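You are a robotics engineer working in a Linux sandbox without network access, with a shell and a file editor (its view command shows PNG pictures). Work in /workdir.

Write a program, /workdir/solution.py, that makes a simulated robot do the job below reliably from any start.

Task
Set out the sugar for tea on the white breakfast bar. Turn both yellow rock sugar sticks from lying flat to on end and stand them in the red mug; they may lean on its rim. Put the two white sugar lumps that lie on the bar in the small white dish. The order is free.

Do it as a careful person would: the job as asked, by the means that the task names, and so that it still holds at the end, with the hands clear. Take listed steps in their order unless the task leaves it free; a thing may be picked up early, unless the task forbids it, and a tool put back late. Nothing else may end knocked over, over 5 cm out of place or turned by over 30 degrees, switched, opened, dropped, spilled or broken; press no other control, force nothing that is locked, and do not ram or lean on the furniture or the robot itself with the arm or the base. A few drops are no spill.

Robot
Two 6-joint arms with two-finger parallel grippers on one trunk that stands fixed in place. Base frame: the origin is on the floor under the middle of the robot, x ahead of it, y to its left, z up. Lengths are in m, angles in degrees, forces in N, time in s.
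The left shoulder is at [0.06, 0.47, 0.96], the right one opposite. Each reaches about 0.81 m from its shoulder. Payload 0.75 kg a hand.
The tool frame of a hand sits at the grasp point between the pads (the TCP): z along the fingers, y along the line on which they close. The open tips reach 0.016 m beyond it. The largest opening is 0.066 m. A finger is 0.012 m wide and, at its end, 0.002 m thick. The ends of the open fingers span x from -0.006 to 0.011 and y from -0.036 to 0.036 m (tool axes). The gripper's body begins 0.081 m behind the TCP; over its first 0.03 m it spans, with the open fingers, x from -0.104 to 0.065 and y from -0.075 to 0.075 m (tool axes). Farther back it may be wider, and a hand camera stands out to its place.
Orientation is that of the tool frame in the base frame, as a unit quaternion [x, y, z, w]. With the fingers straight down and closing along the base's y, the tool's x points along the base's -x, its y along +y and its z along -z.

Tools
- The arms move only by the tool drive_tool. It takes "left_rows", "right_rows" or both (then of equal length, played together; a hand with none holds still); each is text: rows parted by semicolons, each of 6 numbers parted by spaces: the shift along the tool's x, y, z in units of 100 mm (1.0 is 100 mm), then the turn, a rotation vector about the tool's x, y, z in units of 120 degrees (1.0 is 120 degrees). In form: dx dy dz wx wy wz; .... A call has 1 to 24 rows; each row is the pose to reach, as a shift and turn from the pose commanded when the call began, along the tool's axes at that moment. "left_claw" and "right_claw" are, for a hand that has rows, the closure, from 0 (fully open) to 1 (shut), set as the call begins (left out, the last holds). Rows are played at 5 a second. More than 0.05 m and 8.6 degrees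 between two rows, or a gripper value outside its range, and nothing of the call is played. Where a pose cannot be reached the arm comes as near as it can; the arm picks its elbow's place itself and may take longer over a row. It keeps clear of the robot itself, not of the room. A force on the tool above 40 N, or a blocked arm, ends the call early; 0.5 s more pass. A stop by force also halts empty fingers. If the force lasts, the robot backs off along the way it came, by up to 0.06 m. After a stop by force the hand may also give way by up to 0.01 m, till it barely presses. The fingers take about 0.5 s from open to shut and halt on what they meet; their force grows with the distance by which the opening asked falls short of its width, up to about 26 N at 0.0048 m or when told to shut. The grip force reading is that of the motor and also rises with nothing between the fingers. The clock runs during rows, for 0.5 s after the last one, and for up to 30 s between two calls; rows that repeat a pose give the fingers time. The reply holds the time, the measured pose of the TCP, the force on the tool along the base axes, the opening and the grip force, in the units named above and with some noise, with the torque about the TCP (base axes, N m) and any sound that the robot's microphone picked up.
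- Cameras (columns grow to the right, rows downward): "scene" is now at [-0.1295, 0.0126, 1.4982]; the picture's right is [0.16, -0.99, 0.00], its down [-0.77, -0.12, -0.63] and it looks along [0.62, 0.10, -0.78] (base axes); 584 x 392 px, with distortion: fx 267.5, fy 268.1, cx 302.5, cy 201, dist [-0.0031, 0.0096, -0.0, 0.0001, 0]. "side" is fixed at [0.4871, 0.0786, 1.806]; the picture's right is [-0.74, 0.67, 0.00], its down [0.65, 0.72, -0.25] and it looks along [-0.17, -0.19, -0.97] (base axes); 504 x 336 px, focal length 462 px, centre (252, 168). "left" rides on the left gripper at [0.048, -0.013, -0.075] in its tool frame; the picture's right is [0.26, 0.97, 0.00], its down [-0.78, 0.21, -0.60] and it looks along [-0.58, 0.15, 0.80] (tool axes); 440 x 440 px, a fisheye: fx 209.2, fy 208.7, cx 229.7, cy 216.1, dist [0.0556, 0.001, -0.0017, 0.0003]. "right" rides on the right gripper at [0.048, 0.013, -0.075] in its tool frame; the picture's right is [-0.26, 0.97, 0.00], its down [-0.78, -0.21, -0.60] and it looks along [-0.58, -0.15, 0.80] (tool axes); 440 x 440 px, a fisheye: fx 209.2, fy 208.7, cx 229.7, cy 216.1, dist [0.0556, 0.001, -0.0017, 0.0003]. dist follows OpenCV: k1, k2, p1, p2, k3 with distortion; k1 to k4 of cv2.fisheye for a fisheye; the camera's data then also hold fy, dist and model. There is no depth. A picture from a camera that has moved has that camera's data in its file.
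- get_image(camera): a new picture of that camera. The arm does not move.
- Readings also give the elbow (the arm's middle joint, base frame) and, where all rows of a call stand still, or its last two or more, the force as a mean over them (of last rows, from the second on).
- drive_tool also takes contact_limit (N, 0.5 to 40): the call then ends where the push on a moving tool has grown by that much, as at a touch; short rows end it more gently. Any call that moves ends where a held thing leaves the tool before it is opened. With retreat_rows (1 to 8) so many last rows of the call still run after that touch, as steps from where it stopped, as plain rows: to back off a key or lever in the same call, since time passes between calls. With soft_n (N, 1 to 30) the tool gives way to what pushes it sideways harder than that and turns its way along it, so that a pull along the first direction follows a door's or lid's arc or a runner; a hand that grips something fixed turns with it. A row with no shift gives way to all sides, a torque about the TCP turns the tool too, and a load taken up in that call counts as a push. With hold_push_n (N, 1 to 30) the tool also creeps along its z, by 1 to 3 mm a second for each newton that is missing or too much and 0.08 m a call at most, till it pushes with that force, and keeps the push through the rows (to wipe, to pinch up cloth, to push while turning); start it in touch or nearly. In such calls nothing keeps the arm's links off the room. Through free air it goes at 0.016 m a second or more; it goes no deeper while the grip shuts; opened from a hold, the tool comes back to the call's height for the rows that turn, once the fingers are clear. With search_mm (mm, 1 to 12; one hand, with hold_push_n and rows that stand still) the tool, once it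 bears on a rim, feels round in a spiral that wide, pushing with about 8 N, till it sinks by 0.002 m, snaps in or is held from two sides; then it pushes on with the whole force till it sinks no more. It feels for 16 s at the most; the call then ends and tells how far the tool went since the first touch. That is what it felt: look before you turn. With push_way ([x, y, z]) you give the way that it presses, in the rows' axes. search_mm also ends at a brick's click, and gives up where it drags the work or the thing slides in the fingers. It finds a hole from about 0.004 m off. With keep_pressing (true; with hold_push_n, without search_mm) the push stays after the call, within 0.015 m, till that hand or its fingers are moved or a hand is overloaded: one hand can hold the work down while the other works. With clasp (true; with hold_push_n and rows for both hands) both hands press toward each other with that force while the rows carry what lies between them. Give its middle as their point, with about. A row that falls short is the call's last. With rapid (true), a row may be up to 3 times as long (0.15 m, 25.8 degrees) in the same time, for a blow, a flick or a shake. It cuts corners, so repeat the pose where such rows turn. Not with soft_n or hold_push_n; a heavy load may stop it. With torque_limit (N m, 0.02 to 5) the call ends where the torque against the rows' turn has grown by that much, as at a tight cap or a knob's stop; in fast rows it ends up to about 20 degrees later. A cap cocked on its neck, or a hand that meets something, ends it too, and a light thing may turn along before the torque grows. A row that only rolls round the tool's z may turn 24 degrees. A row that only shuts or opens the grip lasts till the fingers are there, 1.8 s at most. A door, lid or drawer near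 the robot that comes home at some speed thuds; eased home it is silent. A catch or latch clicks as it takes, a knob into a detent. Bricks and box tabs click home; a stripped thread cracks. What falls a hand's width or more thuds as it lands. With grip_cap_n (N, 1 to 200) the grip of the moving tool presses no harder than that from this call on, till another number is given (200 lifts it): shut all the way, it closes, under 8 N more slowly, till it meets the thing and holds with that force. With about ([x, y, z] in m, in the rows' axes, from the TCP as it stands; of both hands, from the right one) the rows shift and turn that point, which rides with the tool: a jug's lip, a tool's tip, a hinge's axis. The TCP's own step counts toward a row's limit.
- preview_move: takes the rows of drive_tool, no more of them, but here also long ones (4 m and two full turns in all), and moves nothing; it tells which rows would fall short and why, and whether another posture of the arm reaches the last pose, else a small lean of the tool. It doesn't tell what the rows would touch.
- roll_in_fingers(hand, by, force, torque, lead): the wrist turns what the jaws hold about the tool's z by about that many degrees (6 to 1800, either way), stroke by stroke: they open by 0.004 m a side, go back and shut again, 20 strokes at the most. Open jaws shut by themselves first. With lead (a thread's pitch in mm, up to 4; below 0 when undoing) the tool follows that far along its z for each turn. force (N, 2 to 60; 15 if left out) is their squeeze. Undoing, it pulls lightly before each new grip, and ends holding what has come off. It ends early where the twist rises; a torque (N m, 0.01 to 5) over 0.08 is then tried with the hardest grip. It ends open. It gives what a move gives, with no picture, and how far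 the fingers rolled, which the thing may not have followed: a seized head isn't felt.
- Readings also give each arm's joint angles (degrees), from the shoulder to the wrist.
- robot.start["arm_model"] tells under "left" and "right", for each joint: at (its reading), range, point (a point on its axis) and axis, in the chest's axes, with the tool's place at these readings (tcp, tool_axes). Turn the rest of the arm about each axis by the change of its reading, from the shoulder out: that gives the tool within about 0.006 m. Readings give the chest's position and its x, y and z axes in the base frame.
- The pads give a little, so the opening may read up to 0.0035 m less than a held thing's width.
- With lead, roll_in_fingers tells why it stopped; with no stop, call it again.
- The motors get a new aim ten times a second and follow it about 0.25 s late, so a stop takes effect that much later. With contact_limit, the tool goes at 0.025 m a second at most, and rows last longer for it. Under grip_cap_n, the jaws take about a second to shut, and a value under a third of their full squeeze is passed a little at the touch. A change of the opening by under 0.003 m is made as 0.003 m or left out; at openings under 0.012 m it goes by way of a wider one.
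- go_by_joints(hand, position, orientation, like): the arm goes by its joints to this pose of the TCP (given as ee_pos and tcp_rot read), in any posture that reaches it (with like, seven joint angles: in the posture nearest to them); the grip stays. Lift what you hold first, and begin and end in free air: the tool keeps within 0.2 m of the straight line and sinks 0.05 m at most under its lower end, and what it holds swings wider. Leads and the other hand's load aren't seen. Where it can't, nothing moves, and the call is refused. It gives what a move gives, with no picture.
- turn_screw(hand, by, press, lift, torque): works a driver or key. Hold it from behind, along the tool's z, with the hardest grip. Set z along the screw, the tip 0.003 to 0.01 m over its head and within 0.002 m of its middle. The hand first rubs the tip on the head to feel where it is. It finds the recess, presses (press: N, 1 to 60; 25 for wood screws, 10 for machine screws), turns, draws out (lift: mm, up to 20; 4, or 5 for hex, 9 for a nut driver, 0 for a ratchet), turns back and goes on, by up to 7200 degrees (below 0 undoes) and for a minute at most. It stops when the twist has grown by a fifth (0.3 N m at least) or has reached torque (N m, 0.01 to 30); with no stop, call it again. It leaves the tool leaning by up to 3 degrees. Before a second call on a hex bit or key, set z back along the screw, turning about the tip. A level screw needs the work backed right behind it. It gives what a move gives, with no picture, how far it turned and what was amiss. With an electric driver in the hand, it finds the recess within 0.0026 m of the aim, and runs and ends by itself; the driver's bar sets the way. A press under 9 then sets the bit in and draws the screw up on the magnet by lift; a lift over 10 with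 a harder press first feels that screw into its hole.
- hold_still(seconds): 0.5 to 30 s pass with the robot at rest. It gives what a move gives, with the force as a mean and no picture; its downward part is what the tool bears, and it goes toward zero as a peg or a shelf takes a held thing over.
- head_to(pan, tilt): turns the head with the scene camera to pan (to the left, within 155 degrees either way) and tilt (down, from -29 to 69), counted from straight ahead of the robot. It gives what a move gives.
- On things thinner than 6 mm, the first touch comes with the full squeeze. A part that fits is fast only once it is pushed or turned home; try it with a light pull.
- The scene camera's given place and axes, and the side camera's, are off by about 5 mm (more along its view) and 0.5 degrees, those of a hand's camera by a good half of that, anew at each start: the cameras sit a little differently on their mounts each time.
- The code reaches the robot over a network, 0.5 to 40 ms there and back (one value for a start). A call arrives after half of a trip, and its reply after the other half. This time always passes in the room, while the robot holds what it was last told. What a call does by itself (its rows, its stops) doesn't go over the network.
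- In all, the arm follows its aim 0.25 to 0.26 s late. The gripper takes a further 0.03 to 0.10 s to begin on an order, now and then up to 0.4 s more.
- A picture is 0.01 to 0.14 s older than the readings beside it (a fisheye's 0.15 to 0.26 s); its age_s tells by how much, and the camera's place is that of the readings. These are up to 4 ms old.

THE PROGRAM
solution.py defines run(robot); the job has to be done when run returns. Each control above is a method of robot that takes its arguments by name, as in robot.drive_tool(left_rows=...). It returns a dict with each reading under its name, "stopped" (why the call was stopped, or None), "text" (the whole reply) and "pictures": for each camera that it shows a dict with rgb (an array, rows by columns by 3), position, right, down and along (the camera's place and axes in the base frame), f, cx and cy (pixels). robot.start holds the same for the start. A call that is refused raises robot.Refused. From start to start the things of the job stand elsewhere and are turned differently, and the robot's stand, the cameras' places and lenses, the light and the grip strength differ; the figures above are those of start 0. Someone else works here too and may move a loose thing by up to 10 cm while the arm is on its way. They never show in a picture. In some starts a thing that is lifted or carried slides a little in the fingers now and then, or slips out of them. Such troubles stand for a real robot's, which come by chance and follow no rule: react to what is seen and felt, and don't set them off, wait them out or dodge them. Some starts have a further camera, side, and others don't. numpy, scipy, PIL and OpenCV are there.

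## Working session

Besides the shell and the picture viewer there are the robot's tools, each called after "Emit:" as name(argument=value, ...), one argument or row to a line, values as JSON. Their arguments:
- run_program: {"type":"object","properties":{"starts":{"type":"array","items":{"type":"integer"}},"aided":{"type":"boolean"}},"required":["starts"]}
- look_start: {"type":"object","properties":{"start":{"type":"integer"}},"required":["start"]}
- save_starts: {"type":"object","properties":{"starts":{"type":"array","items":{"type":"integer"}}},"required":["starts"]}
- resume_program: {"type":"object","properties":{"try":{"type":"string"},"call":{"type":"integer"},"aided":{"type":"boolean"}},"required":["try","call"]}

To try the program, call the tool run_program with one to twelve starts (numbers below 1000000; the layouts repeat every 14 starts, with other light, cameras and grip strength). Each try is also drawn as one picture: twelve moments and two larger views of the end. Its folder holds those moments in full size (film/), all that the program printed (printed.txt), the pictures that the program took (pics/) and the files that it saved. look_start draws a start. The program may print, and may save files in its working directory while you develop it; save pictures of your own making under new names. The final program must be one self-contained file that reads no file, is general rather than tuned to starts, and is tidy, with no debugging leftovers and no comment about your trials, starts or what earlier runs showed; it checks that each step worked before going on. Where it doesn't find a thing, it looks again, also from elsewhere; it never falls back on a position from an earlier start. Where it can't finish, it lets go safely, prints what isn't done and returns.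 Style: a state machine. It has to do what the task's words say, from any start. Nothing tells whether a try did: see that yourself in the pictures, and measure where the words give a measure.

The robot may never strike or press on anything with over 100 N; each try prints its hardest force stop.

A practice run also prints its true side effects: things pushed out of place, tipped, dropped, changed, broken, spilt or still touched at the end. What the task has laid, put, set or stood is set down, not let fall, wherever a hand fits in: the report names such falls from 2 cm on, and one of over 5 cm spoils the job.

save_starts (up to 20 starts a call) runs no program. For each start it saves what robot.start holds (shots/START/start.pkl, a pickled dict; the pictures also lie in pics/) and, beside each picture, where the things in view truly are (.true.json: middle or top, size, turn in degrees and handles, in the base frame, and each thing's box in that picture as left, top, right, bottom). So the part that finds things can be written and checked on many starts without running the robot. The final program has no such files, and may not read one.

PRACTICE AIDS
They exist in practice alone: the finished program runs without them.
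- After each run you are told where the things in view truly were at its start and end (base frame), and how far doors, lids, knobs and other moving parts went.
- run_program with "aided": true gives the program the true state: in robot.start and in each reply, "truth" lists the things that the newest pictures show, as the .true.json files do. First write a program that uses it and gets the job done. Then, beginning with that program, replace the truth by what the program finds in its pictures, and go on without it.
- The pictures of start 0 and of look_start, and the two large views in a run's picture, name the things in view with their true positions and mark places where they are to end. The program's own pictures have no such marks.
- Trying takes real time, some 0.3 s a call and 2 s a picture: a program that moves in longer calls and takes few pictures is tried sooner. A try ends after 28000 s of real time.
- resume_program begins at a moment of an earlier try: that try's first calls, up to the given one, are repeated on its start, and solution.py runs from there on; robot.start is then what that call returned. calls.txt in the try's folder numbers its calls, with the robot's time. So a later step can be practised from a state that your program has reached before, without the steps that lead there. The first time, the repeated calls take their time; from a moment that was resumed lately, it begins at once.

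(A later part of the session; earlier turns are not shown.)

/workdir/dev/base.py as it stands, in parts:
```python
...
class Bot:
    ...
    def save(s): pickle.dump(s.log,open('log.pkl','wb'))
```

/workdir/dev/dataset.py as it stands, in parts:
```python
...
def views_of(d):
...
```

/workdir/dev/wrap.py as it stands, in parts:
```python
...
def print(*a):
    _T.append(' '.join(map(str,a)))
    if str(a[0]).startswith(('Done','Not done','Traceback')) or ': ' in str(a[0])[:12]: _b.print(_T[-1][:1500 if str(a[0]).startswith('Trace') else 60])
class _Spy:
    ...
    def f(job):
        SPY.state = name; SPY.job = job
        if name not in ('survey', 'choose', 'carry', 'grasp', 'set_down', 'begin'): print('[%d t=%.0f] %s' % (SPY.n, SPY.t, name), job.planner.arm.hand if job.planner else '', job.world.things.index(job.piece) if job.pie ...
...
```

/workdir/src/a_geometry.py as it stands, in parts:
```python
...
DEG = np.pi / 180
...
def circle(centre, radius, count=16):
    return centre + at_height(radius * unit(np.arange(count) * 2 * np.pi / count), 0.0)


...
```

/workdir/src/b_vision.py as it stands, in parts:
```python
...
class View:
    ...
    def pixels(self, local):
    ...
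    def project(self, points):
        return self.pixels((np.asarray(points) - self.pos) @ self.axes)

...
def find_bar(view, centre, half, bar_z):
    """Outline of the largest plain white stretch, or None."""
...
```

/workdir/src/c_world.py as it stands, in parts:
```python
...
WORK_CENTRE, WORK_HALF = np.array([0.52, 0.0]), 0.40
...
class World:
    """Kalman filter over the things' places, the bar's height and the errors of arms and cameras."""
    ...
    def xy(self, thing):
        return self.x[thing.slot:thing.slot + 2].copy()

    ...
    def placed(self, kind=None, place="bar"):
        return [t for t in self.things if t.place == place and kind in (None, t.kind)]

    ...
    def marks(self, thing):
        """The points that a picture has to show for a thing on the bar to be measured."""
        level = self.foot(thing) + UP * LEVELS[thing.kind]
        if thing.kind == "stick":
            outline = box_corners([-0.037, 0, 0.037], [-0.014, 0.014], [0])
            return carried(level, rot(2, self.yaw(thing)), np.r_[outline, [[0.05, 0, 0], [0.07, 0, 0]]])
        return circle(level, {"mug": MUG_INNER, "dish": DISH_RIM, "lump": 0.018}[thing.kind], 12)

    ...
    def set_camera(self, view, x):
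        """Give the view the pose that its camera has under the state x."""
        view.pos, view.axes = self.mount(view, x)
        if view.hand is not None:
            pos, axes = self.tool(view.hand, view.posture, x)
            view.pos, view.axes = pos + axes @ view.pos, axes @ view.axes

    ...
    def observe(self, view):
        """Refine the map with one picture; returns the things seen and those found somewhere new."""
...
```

```bash
cd /workdir && cat src/b_vision.py
```

```text
# ---------------------------------------------------------------- pictures

RED = 0.2  # the redness from which on a pixel may be the mug's


def sample(image, uv, how=cv2.INTER_LINEAR):
    """Values of an image at pixel positions of any shape; zero outside."""
    uv = np.asarray(uv, np.float32)
    flat = uv.reshape(-1, uv.shape[-2] if uv.ndim > 2 else 1, 2)
    values = cv2.remap(image, flat[..., 0], flat[..., 1], how)
    return values.reshape(uv.shape[:-1] + image.shape[2:])


def disc(size):
    return cv2.getStructuringElement(cv2.MORPH_ELLIPSE, (size, size))


def redness(rgb):
    return np.maximum(rgb[..., 0] - 2 * rgb[..., 1] + rgb[..., 1:].min(-1), 0) / (rgb[..., 0] + 0.1)


def yellowness(rgb):
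    return (rgb[..., :2].min(-1) - rgb[..., 2]) / (rgb[..., 0] + 0.1)


def woodiness(rgb):
    return (rgb[..., 0] - rgb[..., 2]) / (rgb[..., 0] + 0.1) - 0.5 * np.log(rgb.mean(-1))


class View:
    """A picture, with colours relative to the white of the bar, and its camera."""

    def __init__(self, picture, hand=None, posture=None, tool=None, opening=None):
        self.raw, self.hand, self.posture, self.opening = picture["rgb"], hand, posture, opening
        self.pos = np.array(picture["position"], float)
        u, _, vt = np.linalg.svd(np.array([picture[k] for k in ("right", "down", "along")], float).T)
        self.axes = u @ vt
        self.mount = ((self.pos - tool[0]) @ tool[1], tool[1].T @ self.axes) if tool else (self.pos, self.axes)
        self.held = np.zeros(self.raw.shape[:2], bool)
        self.focal = np.array([picture["f"], picture.get("fy", picture["f"])])
        self.centre = np.array([picture["cx"], picture["cy"]])
        self.fisheye = picture.get("model") == "fisheye"
        self.dist = np.array(picture.get("dist", np.zeros(5)), float)
        pixels = self.raw.reshape(-1, 3)
        paleness = pixels.min(1)
        white = np.median(pixels[paleness >= np.percentile(paleness, 92)], 0)
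        self.rgb = (np.maximum(self.raw, 1) / white).astype(np.float32)
        robot = (cv2.blur(self.rgb, (3, 3)).max(2) < 0.27).astype(np.uint8)
        self.clear = 1 - cv2.dilate(robot, disc(5)).astype(np.float32)
        soft = cv2.GaussianBlur(self.rgb, (0, 0), 1.0)
        rough = cv2.morphologyEx(soft.mean(2), cv2.MORPH_GRADIENT, disc(3))
        self.plain = ((np.ptp(soft, axis=2) < 0.11) & (soft.mean(2) > 0.7) & (rough < 0.05)).astype(np.float32)

    def pixels(self, local):
        x, y, z = np.moveaxis(local, -1, 0)
        k = self.dist
        if self.fisheye:
            r = np.maximum(np.hypot(x, y), 1e-9)
            angle = np.arctan2(r, z)
            gain = angle * np.polyval(np.r_[k[3::-1], 1], angle * angle) / r
            x, y = x * gain, y * gain
        else:
            x, y = x / np.maximum(z, 1e-3), y / np.maximum(z, 1e-3)
            rr = np.minimum(x * x + y * y, 4)
            gain = np.polyval([k[4], k[1], k[0], 1], rr)
            x, y = (x * gain + 2 * k[2] * x * y + k[3] * (rr + 2 * x * x),
                    y * gain + 2 * k[3] * x * y + k[2] * (rr + 2 * y * y))
        return np.stack([x, y], -1) * self.focal + self.centre

    def project(self, points):
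        return self.pixels((np.asarray(points) - self.pos) @ self.axes)

    def local_rays(self, uv):
        guess = wanted = (uv - self.centre) / self.focal
        for _ in range(7):
            r = np.maximum(norm(guess), 1e-9)[..., None]
            if self.fisheye:
                ray = np.concatenate([guess / r * np.sin(r), np.cos(r)], -1)
            else:
                ray = at_height(guess, 1.0)
            guess = guess + wanted - (self.pixels(ray) - self.centre) / self.focal
        return ray

    def on_plane(self, local_rays, z):
        rays = local_rays @ self.axes.T
        return self.pos + rays * (z - self.pos[2]) / rays[..., 2:]

    def grain(self, point):
        """Size of a pixel on a level plane at this point (m)."""
        uv = self.project(point + 0.001 * np.array([[0, 0, 0], [1, 0, 0], [0, 1, 0]]))
        return 0.001 / np.sqrt(abs(np.linalg.det(uv[1:] - uv[0])) + 1e-9)

    def slant(self, point):
        """Tangent of the angle between the vertical and the line of sight."""
        return norm(point[:2] - self.pos[:2]) / max(self.pos[2] - point[2], 1e-3)

    def resolves(self, kind, point):
        """Whether a thing of this kind at this point is in the picture, near and steep enough to measure."""
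        uv = self.project(point)
        inside = (uv > 0).all() and (uv < self.raw.shape[1::-1]).all() and (point - self.pos) @ self.axes[:, 2] > 0
        return inside and self.slant(point) < 1.7 and self.grain(point) < (0.0065 if self.hand is None else 0.0025)

    def silhouette(self, points, grow=0):
        """Mask of the convex body with these corners, grown by some pixels."""
        mask = np.zeros(self.clear.shape, np.uint8)
        uv = np.clip(self.project(points), -4000, 4000)
        cv2.fillConvexPoly(mask, cv2.convexHull(np.round(uv * 8).astype(np.int32)), 1, shift=3)
        return (cv2.dilate(mask, disc(2 * grow + 1)) if grow else mask) > 0


class Top:
    """A square of a level plane, redrawn from a picture as if seen from straight above."""

    def __init__(self, view, centre, half, step, z, hidden=None):
        self.view, self.step, self.z = view, step, z
        count = int(round(half / step))
        self.origin = np.array(centre[:2], float) - count * step
        ticks = np.arange(2 * count + 1) * step
        self.xy = self.origin + np.stack(np.meshgrid(ticks, ticks), -1)
        self.uv = view.project(at_height(self.xy, z))
        self.ok = sample(view.clear if hidden is None else view.clear * ~hidden, self.uv) > 0.99
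        self.rgb = np.maximum(sample(view.rgb, self.uv, cv2.INTER_CUBIC), 0.004)
        self.grey, self.plain = np.log(self.rgb.mean(2)), sample(view.plain, self.uv)
        self.red, self.grain = (redness(self.rgb) > RED) & self.ok, view.grain(at_height(centre, z))

    def at(self, image, xy):
        return sample(image.astype(np.float32), (xy - self.origin) / self.step)

    def rays(self, xy):
        return (at_height(xy, self.z) - self.view.pos) @ self.view.axes

    def around(self, image, inner, outer):
        """For each place, the mean of the image in a ring about it."""
        ticks = np.arange(-round(outer / self.step), round(outer / self.step) + 1) * self.step
        radius = np.hypot(*np.meshgrid(ticks, ticks))
        ring = ((radius >= inner) & (radius < outer)).astype(np.float32)
        return cv2.filter2D(image.astype(np.float32), -1, ring / ring.sum())

    def smooth(self, image, sigma):
        return cv2.GaussianBlur(image.astype(np.float32), (0, 0), sigma / self.step)

    def contrast(self, image, inner, outer, soft):
        """For each place, how much brighter its inner offsets are than its outer ones (-1 to 1)."""
        pad, size = int(np.abs([inner, outer]).max() / self.step) + 2, len(image)
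        padded = np.pad(np.where(self.ok, image / soft, np.nan), pad, constant_values=np.nan)

        def shifted(offset):
            i, j = np.round(offset / self.step).astype(int) + pad
            return padded[j:j + size, i:i + size]

        total, seen = np.zeros(image.shape, np.float32), np.zeros(image.shape, np.float32)
        for a, b in zip(inner, outer):
            step = np.tanh(shifted(a) - shifted(b))
            valid = step == step
            total += np.where(valid, step, 0)
            seen += valid
        return total / np.maximum(seen, 0.6 * len(inner))

    def peaks(self, score, floor, gap, most):
        """The best places of a score map, at least `gap` apart, as (score, row, column)."""
        score, found = score.astype(np.float32), []
        while len(found) < most and score.max() > floor:
            j, i = np.unravel_index(score.argmax(), score.shape)
            found.append((float(score[j, i]), j, i))
            cv2.circle(score, (int(i), int(j)), int(gap / self.step), -9, -1)
        return found

    def edges(self, image, points, normals, reach, floor):
        """Where the image falls most steeply along each normal, and whether that edge is real."""
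        pitch = self.step / 2
        ticks = np.arange(-reach, reach + 1e-9, pitch)
        xy = points[:, None] + normals[:, None] * ticks[:, None]
        values, ok = self.at(image, xy), self.at(self.ok, xy) > 0.99
        w = int(np.clip(round(0.7 * self.grain / pitch), 1, len(ticks) // 4))
        fall = np.where(ok[:, :-2 * w] & ok[:, 2 * w:], values[:, :-2 * w] - values[:, 2 * w:], 0)
        k = np.clip(fall.argmax(1), 1, fall.shape[1] - 2)
        a, b, c = (fall[np.arange(len(k)), k + d] for d in (-1, 0, 1))
        offset = ticks[k + w] + pitch * np.clip((a - c) / np.minimum(2 * (a - 2 * b + c), -1e-9), -1, 1)
        return points + normals * offset[:, None], (b > floor) & (b >= a) & (b >= c) & (a > 0) & (c > 0)


@dataclass
class Sighting:
    """One thing found in one picture. Rays are in the camera's own axes."""
    kind: str
    score: float
    xy: np.ndarray
    grain: float
    centre: np.ndarray
    outline: np.ndarray
    yaw: float = 0.0
    end: np.ndarray = None
    sure: bool = True


def fit_ring(top, image, centre, radius, floor):
    """Middle, radius and edge points of a nearly round outline."""
    angles = np.arange(48) * np.pi / 24
    x = np.r_[centre, radius, 0, 0]

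    def radii(x, angle):
        return x[2] + x[3] * np.cos(2 * angle) + x[4] * np.sin(2 * angle)

    def misfit(x, points):
        off = points - x[:2]
        return np.r_[(norm(off) - radii(x, bearing(off))) / (0.6 * top.grain),
                     x[3:] / 0.001, (x[2] - radius) / 0.003]

    for reach in (0.005, 0.003):
        guess = x[:2] + unit(angles) * radii(x, angles)[:, None]
        points, real = top.edges(image, guess, unit(angles), reach + top.grain, floor)
        points = points[real]
        if len(points) < 12:
            return None
        x = least_squares(misfit, x, loss="cauchy", x_scale=0.001, args=(points,)).x
    return x[:2], x[2], points[np.abs(misfit(x, points)[:-3]) < 2]


RINGS = {  # height, radius, radii compared in the search, contrast scale, least edge
    "mug": (MUG_HEIGHT, MUG_INNER, (0.027, 0.034), 0.2, 0.08),
    "dish": (DISH_HEIGHT, DISH_RIM, (0.0445, 0.05), 0.03, 0.008),
}


def find_ring(kind, view, centre, half, bar_z, hidden=None, scales=(1.0,)):
    """The mug's or the dish's rim: a pale disc in a red ring, or one brighter than its surround."""
    height, radius, (inner, outer), soft, floor = RINGS[kind]

    def paleness(top):
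        return -redness(top.rgb) if kind == "mug" else top.grey

    top = Top(view, centre, half + 0.055, 0.0015, bar_z + height, hidden)
    if kind == "mug":
        image, fitting = top.smooth(paleness(top), 0.001), top.around(top.red, 0, 0.022) < 0.2
    else:
        image = top.smooth(cv2.dilate(paleness(top), disc(3)), 0.0007)  # widens the rim's thin bright line
        fitting = ((top.around(top.red, 0, 0.05) < 0.08) & (top.around(np.ptp(top.rgb, axis=2) * top.ok, 0, 0.04) < 0.16)
                   & (top.around(top.plain, 0.055, 0.075) > 0.15) & (top.around(top.ok * top.grey, 0.03, 0.045) > -0.4))
    ways = unit(np.arange(36) * np.pi / 18)
    scores = np.array([top.contrast(image, ways * inner * s, ways * outer * s, soft) for s in scales])
    for score, j, i in top.peaks(scores.max(0) * fitting, 0.3 if kind == "mug" else 0.5, 0.03, 2):
        near = Top(view, top.xy[j, i], 0.07, 0.0007, top.z, hidden)
        fit = fit_ring(near, near.smooth(paleness(near), 0.4 * near.grain), top.xy[j, i],
                       radius * scales[scores[:, j, i].argmax()], floor)
        if fit and len(fit[2]) >= 14:
            sure = score > (0.36 if kind == "mug" else 0.62) and len(fit[2]) >= 20
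            return [Sighting(kind, score, fit[0], near.grain, near.rays(fit[0]), near.rays(fit[2]), sure=sure)]
    return []


def rectangle(yaw, half_x, half_y, along):
    """Points on the four sides of a rectangle and their outward normals."""
    normals = np.repeat(np.array([[1.0, 0], [0, 1], [-1, 0], [0, -1]]), len(along), 0)
    points = (normals + np.tile(along, 4)[:, None] * normals[:, ::-1] * [-1, 1]) * [half_x, half_y]
    turn = rot(2, yaw)[:2, :2].T
    return points @ turn, normals @ turn


def fit_lump(view, centre, yaw, z, score, hidden):
    top = Top(view, centre, 0.025, 0.0004, z, hidden)
    image, along = top.smooth(top.grey, 0.5 * top.grain), np.linspace(-0.7, 0.7, 7)
    x = np.r_[centre, yaw, LUMP_SIDE / 2, LUMP_SIDE / 2]

    def misfit(x, found, real):
        points, normals = rectangle(*x[2:], along)
        off = ((found - points - x[:2]) * normals).sum(1)[real]
        return np.r_[off / (0.5 * top.grain), (x[3:] - LUMP_SIDE / 2) / 0.001]

    for reach in (0.003, 0.002):
        points, normals = rectangle(*x[2:], along)
        edge = top.edges(image, points + x[:2], normals, reach + top.grain, 0.008)
        x = least_squares(misfit, x, loss="cauchy", x_scale=[0.001, 0.001, 0.1, 0.001, 0.001], args=edge).x
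    corners = x[:2] + rectangle(*x[2:], np.ones(1))[0]
    fitting = (np.abs(misfit(x, *edge)[:-2]) < 2).sum()
    return Sighting("lump", score, x[:2], top.grain, top.rays(x[:2]), top.rays(corners), x[2],
                    sure=score > 0.6 and fitting >= (17 if score > 0.9 else 20))


def squares(top, soft):
    """How much each place is like a lump's top face, brighter than its sides and shadow; and the yaw."""
    image, gap = top.smooth(top.grey, 0.0008), np.clip(0.9 * top.grain, 0.0025, 0.0035)
    yaws, scores = np.arange(6) * np.pi / 12, []
    for yaw in yaws:
        points, normals = rectangle(yaw, LUMP_SIDE / 2, LUMP_SIDE / 2, np.array([-0.55, 0, 0.55]))
        sides = np.array([top.contrast(image, p - n * gap, p + n * gap, soft)
                          for p, n in zip(points.reshape(4, 3, 2), normals.reshape(4, 3, 2))])
        scores.append((sides.mean(0) + sides.min(0)) / 2)
    white = (top.smooth(np.ptp(top.rgb, axis=2), 0.003) < 0.12) & (top.smooth(top.grey, 0.003) > -0.22)
    return np.max(scores, 0) * white, yaws[np.argmax(scores, 0)]


def find_lumps(view, centre, half, bar_z, hidden=None):
    """Lumps that lie free on the bar."""
    top = Top(view, centre, half + 0.015, 0.00125, bar_z + LUMP_HEIGHT, hidden)
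    scores, yaws = squares(top, 0.05)
    free = ((cv2.erode(top.ok.astype(np.uint8), disc(17)) > 0) & (top.around(top.plain, 0.017, 0.036) > 0.25)
            & (top.around(top.red, 0, 0.025) < 0.04))
    return [fit_lump(view, top.xy[j, i], yaws[j, i], top.z, score, hidden)
            for score, j, i in top.peaks(scores * free, 0.5, 0.014, 4)]


def find_dished(view, foot):
    """Lumps in the dish at `foot`: the middle of each, from that foot."""
    top = Top(view, foot, DISH_RIM, 0.00125, foot[2] + DISH_FLOOR + LUMP_HEIGHT)
    top.ok[:] = True  # shadows in the dish can be as dark as the robot
    scores = squares(top, 0.3)[0] * (norm(top.xy - foot[:2]) < DISH_RIM - 0.012)
    return [at_height(top.xy[j, i] - foot[:2], DISH_FLOOR + LUMP_HEIGHT / 2)
            for _, j, i in top.peaks(scores, 0.6, 0.014, 2)]


def ridge(top, wood, points, across):
    """How much more like wood the points are than what lies to either side (-1 to 1)."""
    gap = across * max(0.004, 1.5 * top.grain)
    sides = np.maximum(top.at(wood, points + gap), top.at(wood, points - gap))
    return np.tanh((top.at(wood, points) - sides) / 0.07) * (top.at(top.ok, points) > 0.99)


def fit_stick(view, centre, axis, z, whole, hidden):
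    """Find the handle of the sugar at `centre`; yaw points from the sugar to the handle."""
    top = Top(view, centre, HANDLE_END + 0.02, 0.0006, z, hidden)
    wood = top.smooth(woodiness(top.rgb), 0.0007)
    stations = np.arange(0.042, HANDLE_END - 0.004, 0.003)
    yaw, shift = grid(axis + np.r_[-10:10.1:0.7, 170:190.1:0.7] * DEG, np.arange(-3, 3.1) * 0.001)
    across = unit(yaw + np.pi / 2)[:, None]
    lines = centre + unit(yaw)[:, None] * stations[:, None] + across * shift[:, None, None]
    marks = ridge(top, wood, lines, across)
    scores = marks.mean(1) - 20 * np.abs(shift)
    best = scores.argmax()
    rival = scores[np.cos(yaw - yaw[best]) < 0].max()
    points, sideways = lines[best][marks[best] > 0.3], across[best, 0]
    ticks = np.linspace(-1, 1, 17) * max(0.004, 1.5 * top.grain)
    if len(points):
        weight = top.at(wood, points[:, None] + sideways * ticks[:, None])
        weight = np.maximum(weight - weight[:, [0, -1]].max(1, keepdims=True), 1e-6)
        points = points + sideways * (weight @ ticks / weight.sum(1))[:, None]
    beyond = lines[best][-1] + unit(yaw[best]) * np.arange(-0.012, 0.02, 0.0005)[:, None]
    profile = ridge(top, wood, beyond, sideways)
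    half_level = np.median(profile[:12]) / 2
    cut = np.cumsum(profile - half_level).argmax()
    crisp = (half_level > 0.25 and 8 < cut < len(profile) - 10 and profile[cut + 6:].max() < half_level
             and top.at(top.ok, beyond).min() > 0.99)
    return Sighting("stick", scores[best], centre, top.grain, top.rays(centre),
                    top.rays(points), yaw[best], top.rays(beyond[cut]) if crisp else None,
                    sure=whole and scores[best] - max(rival, 0) > 0.12)


def sugar_mask(rgb):
    return (yellowness(rgb) > 0.23) & (rgb[..., 0] > 0.35) & (rgb[..., 0] > rgb[..., 1])


def split_sugar(points):
    """The points of one yellow patch, parted in two where it holds two sticks."""
    def bar_of(points):
        angle = np.arange(36) * 5 * DEG
        along, across = points @ unit(angle).T, points @ unit(angle + np.pi / 2).T
        options = []
        for k, side, end in itertools.product(range(36), (1, -1), (1, -1)):
            strip = side * across[:, k] > (side * across[:, k]).max() - SUGAR_SIDE - 0.002
            options.append(strip & (end * along[:, k] > (end * along[strip, k]).max() - SUGAR_LENGTH - 0.004))
        return max(options, key=np.sum)

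    first = bar_of(points)
    rest = points[~first]
    return [points[first], rest[bar_of(rest)]] if len(rest) > 0.55 * first.sum() else [points]


def find_sticks(view, centre, half, bar_z, hidden=None):
    """Sticks that lie flat: a yellow bar with a thin handle in line with it."""
    top = Top(view, centre, half + 0.04, 0.001, bar_z + SUGAR_SIDE / 2, hidden)
    mask = (sugar_mask(top.smooth(top.rgb, 0.001)) & top.ok).astype(np.uint8)
    mask = cv2.morphologyEx(cv2.morphologyEx(mask, cv2.MORPH_CLOSE, disc(11)), cv2.MORPH_OPEN, disc(9))
    count, labels, stats, _ = cv2.connectedComponentsWithStats(mask)
    found = []
    for label in 1 + np.flatnonzero((stats[1:, 4] > 500) & (stats[1:, 4] < 4500)):
        patch = labels == label
        rim, around = (cv2.dilate(patch.astype(np.uint8), disc(d)).astype(bool) & ~patch for d in (5, 25))
        pale = (np.ptp(top.rgb[around], axis=1) < 0.2) & (top.grey[around] > -0.55)
        if pale.mean() < 0.35:
            continue
        for points in split_sugar(top.xy[patch]) if stats[label, 4] > 1700 else [top.xy[patch]]:
            spread, ways = np.linalg.eigh(np.cov(points.T))
            width, length = np.sqrt(12 * spread)
            if 0.05 < length < 0.085 and width < 0.034:
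                whole = top.ok[rim].mean() > 0.9
                found.append(fit_stick(view, points.mean(0), bearing(ways[:, 1]), top.z, whole, hidden))
    return found


def sugar_cover(view, bodies):
    """For each convex body, its yellow less its other pixels, as a share of the first body's pixels."""
    votes = np.clip((yellowness(view.rgb) - 0.15) / 0.06, -1, 1)
    enclosed = cv2.morphologyEx(votes, cv2.MORPH_CLOSE, disc(3 if view.hand is None else 41))
    votes = np.where(view.raw[..., 0] > 245, enclosed, votes) * view.clear  # a glint counts as what encloses it
    return np.array([votes[view.silhouette(body)].sum() for body in bodies]) / max(view.silhouette(bodies[0]).sum(), 9)


def standing_poses():
    """Sugar end (from the mug's foot) and axis for the ways in which a stick can stand in the mug."""
    ticks = np.arange(-8, 9) * 0.003
    x, y, way, lean = grid(ticks, ticks, np.arange(24) * 15 * DEG, np.arange(0, 36, 3.5) * DEG)
    end = at_height(np.stack([x, y], -1), MUG_FLOOR)
    axis = at_height(unit(way) * np.sin(lean)[:, None], np.cos(lean))
    at_rim = end + axis * (MUG_HEIGHT - MUG_FLOOR) / axis[:, 2:]
    fits = (np.hypot(x, y) < MUG_INNER - 0.008) & (norm(at_rim[:, :2]) < MUG_INNER) & ((lean > 0) | (way == 0))
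    return end[fits], axis[fits]


def find_standing(view, foot):
    """Sticks on end in the mug at `foot`: sugar end, neck and handle end of each, from that foot."""
    ends, axes = standing_poses()
    yellow = cv2.GaussianBlur(yellowness(view.rgb), (0, 0), 0.8) * view.clear
    width = 2 * int(0.006 * view.focal[0] / norm(foot + UP * STICK_LENGTH - view.pos)) + 3
    sugar = np.clip((yellow - 0.12) / 0.15, 0, 1)
    wood = np.maximum(np.tanh(cv2.morphologyEx(yellow, cv2.MORPH_TOPHAT, disc(width)) / 0.06), sugar)

    def along(*stations):
        return foot + ends[:, None] + axes[:, None] * np.r_[stations][:, None]

    crown = along(SUGAR_LENGTH) + at_height(unit(np.arange(6) * np.pi / 3) * 0.006, 0.0)
    at_rim = view.on_plane((crown - view.pos) @ view.axes, foot[2] + MUG_HEIGHT)
    shows, crown = norm((at_rim - foot)[..., :2]) < MUG_INNER - 0.001, view.project(crown)
    handle = view.project(along(np.linspace(0.08, STICK_LENGTH - 0.003, 12)))
    beyond = view.project(along(STICK_LENGTH + 0.005, STICK_LENGTH + 0.01))
    found, free = [], ~view.held
    while len(found) < 2:
        marks = np.array([np.where(shows, sample(sugar * free, crown), 0.5).mean(1), sample(wood * free, handle).mean(1)])
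        best = (marks.sum(0) - 0.3 * sample(wood * free, beyond).mean(1) - 0.4 * norm(axes[:, :2])).argmax()
        if marks[:, best].min() < 0.55:
            break
        found.append(ends[best] + np.outer([0, SUGAR_LENGTH, STICK_LENGTH], axes[best]))
        free = free & ~np.any([view.silhouette(part, 1) for part in stick_body(foot + found[-1])], 0)
    return found


def find_bar(view, centre, half, bar_z):
    """Outline of the largest plain white stretch, or None."""
    top = Top(view, centre, half, 0.003, bar_z)
    plain = (top.plain > 0.9).astype(np.uint8)
    broad = cv2.morphologyEx(plain, cv2.MORPH_OPEN, disc(11)) > 0
    if not broad.any():
        return None
    labels = cv2.connectedComponents(cv2.morphologyEx(plain, cv2.MORPH_CLOSE, disc(7)))[1]
    bar = broad & (labels == np.bincount(labels[broad]).argmax())
    return cv2.convexHull(top.xy[bar].astype(np.float32))[:, 0]


def fingertip_edges(opening):
    """Points along the three edges that outline each fingertip for the hand's own camera."""
    y = opening / 2 + 0.0006
    corners = np.array([[0.0124, y + 0.0112, -0.004], [TIP_X[1], y - 0.0003, TIP_Z],
                        [-0.0017, y, TIP_Z], [-0.0052, y, -0.004]])
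    t = np.linspace(0.15, 0.85, 7)[:, None]
    edges = corners[:-1, None] * (1 - t) + corners[1:, None] * t
    return np.array([edges, edges * [1, -1, 1]])


def locate_camera(view, mount_pos, mount_axes, opening):
    """The hand camera's true place on the gripper, from where the fingertips show; or None."""
    edges = fingertip_edges(opening)

    def seen_from(pos):
        return view.pixels((edges - pos[..., None, None, None, :]) @ mount_axes)

    uv = seen_from(mount_pos)
    normals = (uv[:, :, -1:] - uv[:, :, :1])[..., ::-1] * [1, -1]
    outward = np.sign((normals * (uv - uv.mean((1, 2), keepdims=True))).sum(-1))
    normals = normals * (outward / norm(normals))[..., None]
    grey = view.rgb.mean(2)
    options = mount_pos + box_corners(*[np.arange(-10, 10.1, 1.25) * 0.001] * 3)
    uv, light = seen_from(options).reshape(len(options), -1, 2), np.log(grey + 0.1)
    gap = 2.5 * normals.reshape(-1, 2)
    pos = options[np.tanh(sample(light, uv + gap) - sample(light, uv - gap)).sum(1).argmax()]
    ticks = np.arange(-4, 4.01, 0.25)

    def misfit(pos, found, real):
        return np.r_[((found - seen_from(pos)) * normals).sum(-1)[real] / 0.35, (pos - mount_pos) / 0.005]

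    for _ in range(2):
        uv = seen_from(pos)
        profile = sample(grey, uv[..., None, :] + normals[..., None, :] * ticks[:, None])
        rise = profile[..., 6:] - profile[..., :-6]
        weight = np.maximum(rise - rise.max(-1, keepdims=True) / 2, 1e-9)
        edge = uv + normals * (weight @ ticks[3:-3] / weight.sum(-1))[..., None], rise.max(-1) > 0.25
        pos = least_squares(misfit, pos, loss="cauchy", x_scale=0.001, args=edge).x
    return pos if (np.abs(misfit(pos, *edge)[:-3]) < 3).sum() >= 35 else None
```

```bash
cd /workdir && cat dev/steps.py dev/pics.py dev/t_replay.py; ls dev; sed -n 175,200p src/e_plan.py
```

```text
# usage: steps.py run first last : readings, true pose and modelled clearance call by call
exec(open('/workdir/dev/load.py').read())
d=sys.argv[1]; a0,a1=int(sys.argv[2]),int(sys.argv[3])
log=pickle.load(open(d+'/log.pkl','rb')); start=log[0][2]
W=World({h:Chain(start['arm_model'][h],start['chest position']) for h in HANDS})
class R: pass
R.start=start
arms={h:Arm(R,W,h) for h in HANDS}; n=0; note=None
for name,k,r in log:
    if name=='note':
        note=k; W.x=k['x'].copy()
        for t,(pl,rest) in zip(W.things,k['things']): t.place,t.rest=pl,rest
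        continue
    if name=='start': continue
    n+=1
    if name=='get_image': continue
    for a in arms.values(): a.take(r)
    if a0<=n<=a1:
        h=note['hand']; a=arms[h]; pl=Planner(W,a); pos,ax=a.pose
        balls=hand_balls(a.opening); P=carried(pos,ax,balls[:,:3]); gaps={t.kind+str(i):round(float((pl.distance_to(t,P)-balls[:,3]).min()*1000),1) for i,t in enumerate(W.things) if t in W.obstacles()}
        rows=k.get(h+'_rows','').split(';')
        print(n,'t%.1f'%r['time'],'tip',(pos+ax@FINGERTIPS)*1000,'row',(ax@np.array(rows[-1].split()[:3],float))*100 if rows[0] else name,'F',r[h+'_contact_force'],'open %.1f'%(a.opening*1000),'q',a.read/DEG,{k:g for k,g in gaps.items() if g<15})
# usage: pics.py run n1 n2 ... : hand pictures by the trace's call number, with the planned fingertips and map drawn in
src=open('/workdir/dev/dataset.py').read().split("if __name__")[0]; exec(src)
from PIL import Image
want=list(map(int,sys.argv[2:])); ims=[]
for W,v,k,nxt,truth,way,arms in views_of(sys.argv[1]):
    if k['n'] not in want: continue
    W.x=nxt['x'].copy(); W.set_camera(v,W.x); im=v.raw.copy()
    if not v.hand: im=cv2.resize(im,(440,295)); im=np.vstack([im,np.zeros((145,440,3),np.uint8)])
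    else:
        def dots(P,c):
            for p in v.project(P): cv2.circle(im,tuple(np.round(p*8).astype(int).tolist()),8,c,-1,cv2.LINE_AA,3)
        if not os.environ.get('RAW'):
          for t in W.placed(): dots(W.marks(t),(0,200,0))
          for t in W.placed(place='home'): dots(W.stick_points(t) if t.kind=='stick' else W.middle(t)[None],(0,0,255))
          if k['hold']: dots(carried(*k['pose'],carried(*(nxt['hold'] or k['hold'])[:2],SUGAR_BOX['lump' if k['piece']<4 else 'stick'])),(0,200,255))
    cv2.putText(im,'%d %s'%(k['n'],k['state']),(4,14),0,0.5,(0,255,0),1,cv2.LINE_AA); ims.append(im)
c=min(3,len(ims)); ims+=[ims[0]*0]*(-len(ims)%c)
Image.fromarray(np.vstack([np.hstack(ims[i:i+c]) for i in range(0,len(ims),c)])).save('/tmp/m.png')
sys_argv=__import__('sys').argv
src=open('/workdir/dev/dataset.py').read().split("if __name__")[0]; exec(src)
exec(os.environ.get('SET',''))
G=[];P=[];mv=0
for d in sys.argv[2:]:
    N=None; before=None
    for W,v,k,nxt,truth,way,arms in views_of(d):
        if N is None: N=World(W.models); prev=[t.place for t in N.things]
        if N.outline is None and v.hand is None: N.set_camera(v,N.x); N.outline=find_bar(v,WORK_CENTRE,WORK_HALF+0.1,N.bar_z)
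        # follow the job's own changes of place
        for t,o,was in zip(N.things,W.things,prev):
            if o.place!=was and t.kind not in RINGS and (o.place in('hand','home') or was=='hand'):
                if o.place=='hand':
                    c=[u for u in N.placed(t.kind)]; u=min(c,key=lambda u:norm(N.xy(u)-W.xy(o)),default=None)
                    if u: u.place='hand'; held=u
                elif o.place=='home': held.place,held.rest='home',o.rest
                else: held.place='lost'
        prev=[t.place for t in W.things]
        h=k['hand']
        if h: a=arms[h]; pos,ax=N.tool(h,a.read,N.x)
        if k['hold'] and v.hand and v.opening>0.0005:
            kind='lump' if k['piece']<4 else 'stick'; hp,ha,w=k['hold']; mid=pos+ax@(hp+ha[:,0]*(0.0385 if kind=='stick' else 0))
            c=[np.array(e['centre']) for e in truth if kind_of(e)==kind]; err=min(c,key=lambda p:norm(p-mid))-mid if c else None
            ves=[true_xy(e)[0] for e in truth if kind_of(e)==('mug' if kind=='stick' else 'dish')]
            if ves: lastves=ves[0]
            if k['state']=='grasp' and before is not None and err is not None:
                rel=err-np.r_[before,0.895-N.bar_z]; G.append((rel@ax[:,1]*1000,rel[2]*1000)); before=None
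            if k['state']=='set_down' and err is not None and nxt['things'][k['piece']][0]=='home':
                t=N.mug if kind=='stick' else N.dish
                if d.endswith('011_start3') and k['n']==132: err=np.array([0.5715,-0.226,mid[2]+0.895-N.bar_z])-mid; lastves=np.array([0.594,-0.219])
                rel=(err-np.r_[lastves-N.xy(t),0.895-N.bar_z])*1000; P.append(rel)
                if os.environ.get('V'): print(d[-7:],k['n'],kind,'put err',rel)
        if k['hold'] and k['state']!='carry': continue
        if k['hold']:
            N.set_camera(v,N.x); v.held=v.silhouette(carried(pos,ax,carried(*k['hold'][:2],SUGAR_BOX['lump' if k['piece']<4 else 'stick']*[1.1,1.3,1.3])),2)
        was=[t.place for t in N.things]; old=[N.xy(t) for t in N.things]
        seen,moved=N.observe(v)
        for t in moved:
            i=N.things.index(t); T=[true_xy(e)[0] for e in truth if kind_of(e)==t.kind]
            if was[i]=='bar' or not any(norm(N.xy(t)-p)<0.02 for p in T):
                mv+=1
                if os.environ.get('V'): print(d[-7:],k['n'],v.hand,'moved',t.kind,was[i],(N.xy(t)-old[i])*1000,'' if any(norm(N.xy(t)-p)<0.02 for p in T) else 'FALSE')
        if k['state']=='grasp' and not k['hold']:
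            o=W.things[k['piece']]; u=min(N.placed(o.kind),key=lambda u:norm(N.xy(u)-W.xy(o)),default=None)
            T=[true_xy(e)[0] for e in truth if kind_of(e)==o.kind]
            before=min(T,key=lambda p:norm(p-N.xy(u)))-N.xy(u) if u and T else None
    if os.environ.get('V'): print(d,'bar %.1f'%(N.bar_z*1000-895),'radii',N.x[THING_SLOT+np.array([2,5])]*1000)
G=np.array(G);P=np.array(P)
print('grasp y,z mean',G.mean(0),'rms',np.sqrt((G**2).mean(0)),'max',np.abs(G).max(0),'| put mean',P.mean(0),'rms',np.sqrt((P**2).mean(0)),'max',np.abs(P).max(0),'moved',mv)
base.py
build.sh
cam.py
dataset.py
exp1.py
exp2.py
exp3.py
exp4.py
fit2.py
fitmodel.py
fric.py
held.py
load.py
mont.py
moves.py
pics.py
see.py
steps.py
t_conf.py
t_detect.py
t_heldpics.py
t_hold.py
t_inhand.py
t_lump.py
t_plan.py
t_plan2.py
t_put.py
t_replay.py
t_scene.py
t_world.py
truepose.py
two.sh
view.py
wrap.py
    def facing(self, point):
        """An easy posture that points the hand toward a place."""
        azimuth = self.azimuth(point)
        reach = np.clip(norm(point[:2] - self.chain.shoulder[:2]), 0.35, 0.58)
        pos = at_height(self.chain.shoulder[:2] + unit(azimuth) * reach, self.world.bar_z + 0.13)
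        return self.chain.joints(pos, tool_axes(azimuth, 25 * DEG))

    def distance_to(self, thing, points):
        world = self.world
        if thing.kind == "stick":
            end, neck, tip = world.stick_points(thing)
            inset = (neck - end) * 0.12
            return np.minimum(segment_distance(points, end + inset, neck - inset) - SUGAR_RADIUS,
                              segment_distance(points, neck, tip) - WOOD_RADIUS)
        if thing.kind == "lump":
            return norm(points - world.middle(thing)) - SUGAR_RADIUS
        off = points - world.foot(thing)
        section = np.stack([norm(off[:, :2]), off[:, 2]], -1)
        gap = segment_distance(section, *WALLS[thing.kind]) - 0.002
        if thing is world.mug:
            aside = np.abs(wrap(HANDLE_WAYS[:, None] - world.handle_ways())).min(1) - 5 * DEG
            aside = np.interp(bearing(off), HANDLE_WAYS, np.maximum(aside, 0), period=2 * np.pi)
            turned = at_height(section[:, :1] * unit(aside), off[:, 2])
            gap = np.min([gap] + [norm(turned - [out, 0, up]) - 0.008 for out, up in MUG_HANDLE], 0)
        return gap
```

```bash
cd /workdir && export OMP_NUM_THREADS=1; python3 dev/pics.py runs/015_start4 7 9 11 13 15 31 89 103 106 109 112 116
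```

```text
(no output)
```

View /tmp/m.png

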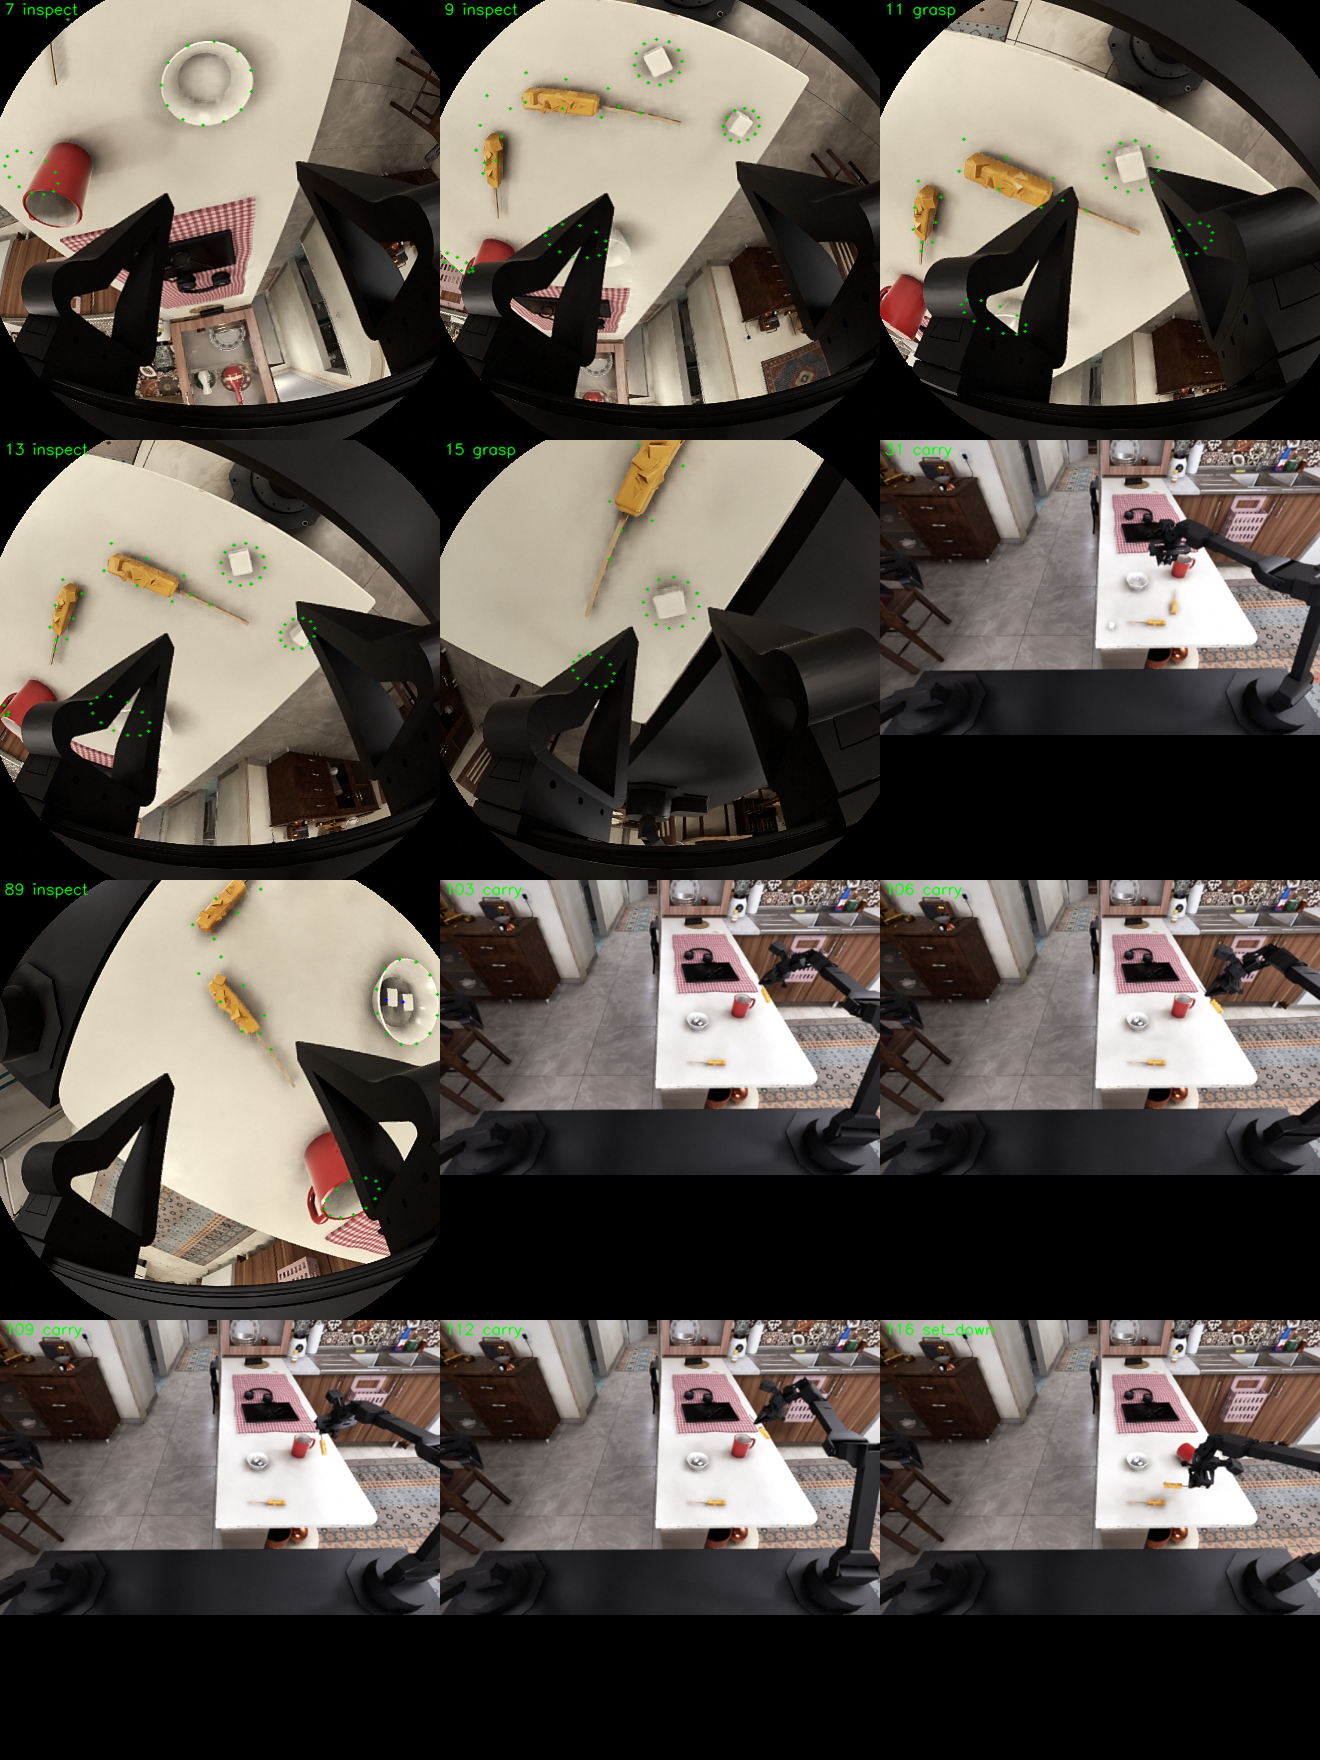

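```bash
cd /workdir && cat dev/dataset.py dev/load.py; grep -n "" runs/015_start4/calls.txt | sed -n 108,122p | cut -c1-200; OMP_NUM_THREADS=1 python3 dev/steps.py runs/015_start4 105 122
```

```text
exec(open('/workdir/dev/load.py').read())
def kind_of(e):
    n=e['name']
    return 'stick' if 'stick' in n else 'lump' if 'lump' in n else 'dish' if 'dish' in n else 'mug' if n=='mug' and 'top' in e else None
def true_xy(e):
    p=np.array(e.get('centre',e.get('top')),float)
    if kind_of(e)=='stick': return p[:2]+unit(np.radians(e['yaw']+90))*0.0385, np.radians(e['yaw']-90)
    return p[:2],np.radians(e['yaw'])
def views_of(d):
    log=pickle.load(open(d+'/log.pkl','rb')); start=log[0][2]
    W=World({h:Chain(start['arm_model'][h],start['chest position']) for h in HANDS})
    class R: pass
    R.start=start
    arms={h:Arm(R,W,h) for h in HANDS}; way={h:np.zeros(6) for h in HANDS}
    notes=[i for i,e in enumerate(log) if e[0]=='note']
    for i in notes:
        o=log[i][1]['x']
        if len(o)==63:
            def conv(h,own):
                c=W.models[h]; q=log[i][1].get('q')
                return np.r_[own[:6]+own[10:16],np.zeros(5)]
            log[i][1]['x']=np.r_[conv('left',o[:16]),conv('right',o[19:35]),o[16:19]@arms['left'].mount[1],0,0,0,o[35:38]@arms['right'].mount[1],0,0,0,o[38:]]
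    for i,(name,k,r) in enumerate(log):
        if name=='note':
            cam=log[i-1][1]['camera']; pic=log[i-1][2]['pictures'][cam]
            later=[j for j in notes if j>i]
            a=arms.get(cam)
            v=View(pic,cam,a.read,a.read_pose,a.opening) if a else View(pic)
            for t,(pl,rest) in zip(W.things,k['things']): t.place,t.rest=pl,rest
            W.x=k['x'].copy(); W.set_camera(v,W.x); k['T']=log[i-1][2].get('truth')
            yield W,v,k,(log[later[0]][1] if later else k),log[i-1][2].get('truth'),(way[cam].copy() if a else None),arms
        elif name not in('start','get_image'):
            for h,a in arms.items():
                old=a.read; a.take(r); way[h]=np.where(np.abs(a.read-old)>0.5*DEG,np.sign(a.read-old),way[h])
if __name__=='__main__':
  out=[]
  for d in sys.argv[2:]:
    for W,v,k,nxt,truth,way,arms in views_of(d):
        if v.hand is None: continue
        W.x=nxt['x'].copy(); W.set_camera(v,W.x)
        if k['hold']:
            kind='lump' if k['piece']<4 else 'stick'
            v.held=v.silhouette(carried(*k['pose'],carried(*k['hold'][:2],SUGAR_BOX[kind]*[1.1,1.3,1.3])),2)
        S=[]
        for e in truth:
            kind=kind_of(e)
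            if not kind or (kind in('stick','lump') and (e['centre'][2]>0.9035)): continue
            xy,yaw=true_xy(e)
            if kind in('stick','lump') and k['hold'] and norm(xy-(k['pose'][0]+k['pose'][1]@k['hold'][0])[:2])<0.02: continue
            if not v.resolves(kind,at_height(xy,W.bar_z+LEVELS[kind])): continue
            f=[s for s in W.detect(v,kind,xy,0.02) if norm(s.xy-xy)<0.018]
            if f: S.append((kind,xy,yaw,f[0]))
        cam=locate_camera(v,*v.mount,v.opening) if v.opening>0.064 else None
        out.append(dict(run=d,n=k['n'],hand=v.hand,q=v.posture,way=way,mount=v.mount,cam=cam,chain=W.models[v.hand].__dict__,S=[(a,b,c,s.__dict__) for a,b,c,s in S],held=k['hold'] is not None))
    print(d,len(out),sum(len(o['S']) for o in out),flush=True)
  pickle.dump(out,open(sys.argv[1],'wb'))
import glob,sys,pickle,json,os,time
for f in sorted(glob.glob('/workdir/src/[a-y]_*.py')): exec(compile(open(f).read(),f,'exec'))
sys.path.insert(0,'/workdir/dev'); from mont import mont
np.set_printoptions(precision=1,suppress=True,linewidth=220)
108:108 205.3 s get_image
109:109 205.4 s get_image
110:110 212.9 s drive_tool
111:111 212.9 s get_image
112:112 213.0 s get_image
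113:113 223.4 s drive_tool
114:114 226.8 s drive_tool
115:115 226.8 s get_image
116:116 226.9 s get_image
117:117 230.3 s drive_tool
118:118 231.9 s drive_tool
119:119 233.6 s drive_tool
120:120 235.1 s drive_tool
121:121 235.2 s get_image
122:122 237.0 s drive_tool
107 t205.3 tip [ 584.5 -381.2 1009.2] row [ 40.2 -91.2 -67.8] F [-0.2, -1.2, 3.8] open 2.0 q [10.5 12.2 87.3 -4.1 46.9 -5.7] {}
110 t212.9 tip [ 629.7 -365.7 1030.8] row [25.3 39.6 12.5] F [-26.6, 0.4, -9.5] open 2.0 q [  1.4  36.2  45.5  24.3  84.  -67.9] {}
113 t223.4 tip [ 486.5 -340.4  950.1] row [ 68.1 137.6  -1.9] F [19.2, 2.7, 1.2] open 2.0 q [12.7 16.1 87.6  5.9 72.3 51.5] {'mug0': 5.7}
114 t226.8 tip [ 350.7 -297.6  936.5] row [-31.  136.4  -5.8] F [13.0, 7.2, 0.7] open 2.0 q [ 31.3  -1.  112.3  -5.1  67.  126.9] {}
117 t230.3 tip [ 350.1 -297.3  926.2] row [ -2.2   1.8 -19. ] F [0.2, 0.6, 6.1] open 2.0 q [ 31.3  -0.  113.2  -4.8  65.5 127.1] {}
118 t231.9 tip [ 349.4 -297.5  917.3] row [-0.8  1.  -9.4] F [1.6, 1.9, 5.5] open 2.0 q [ 31.2   0.5 114.5  -4.6  63.5 126.6] {}
119 t233.6 tip [ 349.4 -297.9  906.7] row [ -0.4   1.2 -10.1] F [0.1, 0.1, 5.4] open 2.0 q [ 31.2   1.4 115.6  -4.6  61.6 126.6] {}
120 t235.1 tip [ 350.8 -297.7  897.7] row [-0.3  1.4 -9.7] F [2.7, 1.1, 6.3] open 2.0 q [ 31.2   2.2 116.6  -4.7  59.4 126.7] {}
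122 t237.0 tip [ 350.2 -298.1  896.7] row [0. 0. 0.] F [-0.9, -0.3, 4.7] open 19.8 q [ 31.2   2.3 116.7  -4.7  59.3 126.8] {}
```

```bash
cd /workdir && cat > /tmp/r7.py <<'E'
src=open('/workdir/dev/dataset.py').read().split("if __name__")[0]; exec(src)
from PIL import Image
N=None
for W,v,k,nxt,truth,way,arms in views_of('runs/015_start4'):
    if N is None: N=World(W.models)
    if N.outline is None and v.hand is None: N.set_camera(v,N.x); N.outline=find_bar(v,WORK_CENTRE,WORK_HALF+0.1,N.bar_z); continue
    if k['n']==7:
        m=N.match; ims=[]
        def match(view):
            pairs,rough=m(view); im=view.raw.copy()
            for t in N.placed():
                for p in view.project(N.marks(t)): cv2.circle(im,tuple(np.round(p).astype(int).tolist()),1,(0,200,0),-1)
            for t,s in pairs:
                print(t.kind,s.score,s.xy*1000,N.xy(t)*1000,len(s.outline),s.grain)
                for p in view.pixels(s.outline): cv2.circle(im,tuple(np.round(p).astype(int).tolist()),1,(0,0,255),-1)
            print('rough',rough); ims.append(im)
            return pairs,rough
        N.match=match; ab=N.absorb
        def absorb(f):
            ab(f); print('after',np.sqrt((f(N.x)**2).mean()),N.x[11:17]/DEG,N.x[17:20]*1000,N.x[20:22]/DEG, f(N.x))
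        N.absorb=absorb
    N.observe(v)
    if k['n']==7: break
Image.fromarray(cv2.resize(np.hstack(ims),None,fx=1.6,fy=1.6)).save('/tmp/m.png')
E
OMP_NUM_THREADS=1 python3 /tmp/r7.py
```

```text
after 0.13930390207782328 [0. 0. 0. 0. 0. 0.] [0. 0. 0.] [0. 0.] [-0.2  0.   0.1]
dish 0.9998905658721924 [ 538.5 -146.9] [ 525.8 -124.4] 48 0.0010482927257436934
rough True
after 0.15593553027707222 [-1.1 -0.1 -0.1  4.8 -1.3  3.3] [-4.3 -6.4 -0.1] [0.2 0.1] [ 0.1 -0.1  0.1  0.  -0.2 -0.1 -0.1 -0.1 -0.  -0.2 -0.3 -0.2 -0.1  0.   0.  -0.2 -0.   0.1 -0.1  0.1  0.2  0.2  0.2  0.1  0.2  0.1  0.   0.1 -0.  -0.1 -0.1 -0.2 -0.2 -0.2 -0.3 -0.1 -0.1 -0.  -0.  -0.1  0.1  0.   0.3
  0.3  0.1  0.1  0.3  0.4]
mug 0.8781868815422058 [ 602.3 -335.5] [ 599.9 -327.5] 40 0.0016790476952605147
dish 0.9999998807907104 [ 527.6 -129.9] [ 527.5 -129.9] 48 0.001048754002102363
rough True
after 16.063327871052103 [-0.5 -0.  -0.1  7.3  1.3 -7.4] [  3.5 -14.1   5.1] [0.8 0.3] [34.1 32.5 31.  29.5 27.8 26.1 24.4 22.4 20.2 17.9 15.4  4.9  2.4  0.  -1.5 -2.6 -3.9 -2.1 -1.   1.1  3.6  6.3  9.1 11.8 14.5 17.2 19.7 22.2 24.5 26.7 28.9 30.8 32.5 33.8 35.2 36.2 37.  37.2 37.7 37.3  0.3  0.1 -0.2
 -0.3 -0.4 -0.4 -0.2 -0.3 -0.3 -0.2 -0.  -0.1  0.2  0.1 -0.   0.3  0.3  0.4  0.5  0.4  0.2  0.4  0.2  0.1  0.2  0.  -0.2 -0.2 -0.4 -0.4 -0.3 -0.3 -0.3 -0.   0.   0.1  0.4  0.4  0.3  0.7  0.7  1.   1.   0.7  0.7  0.8
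  0.8  0.3]
```

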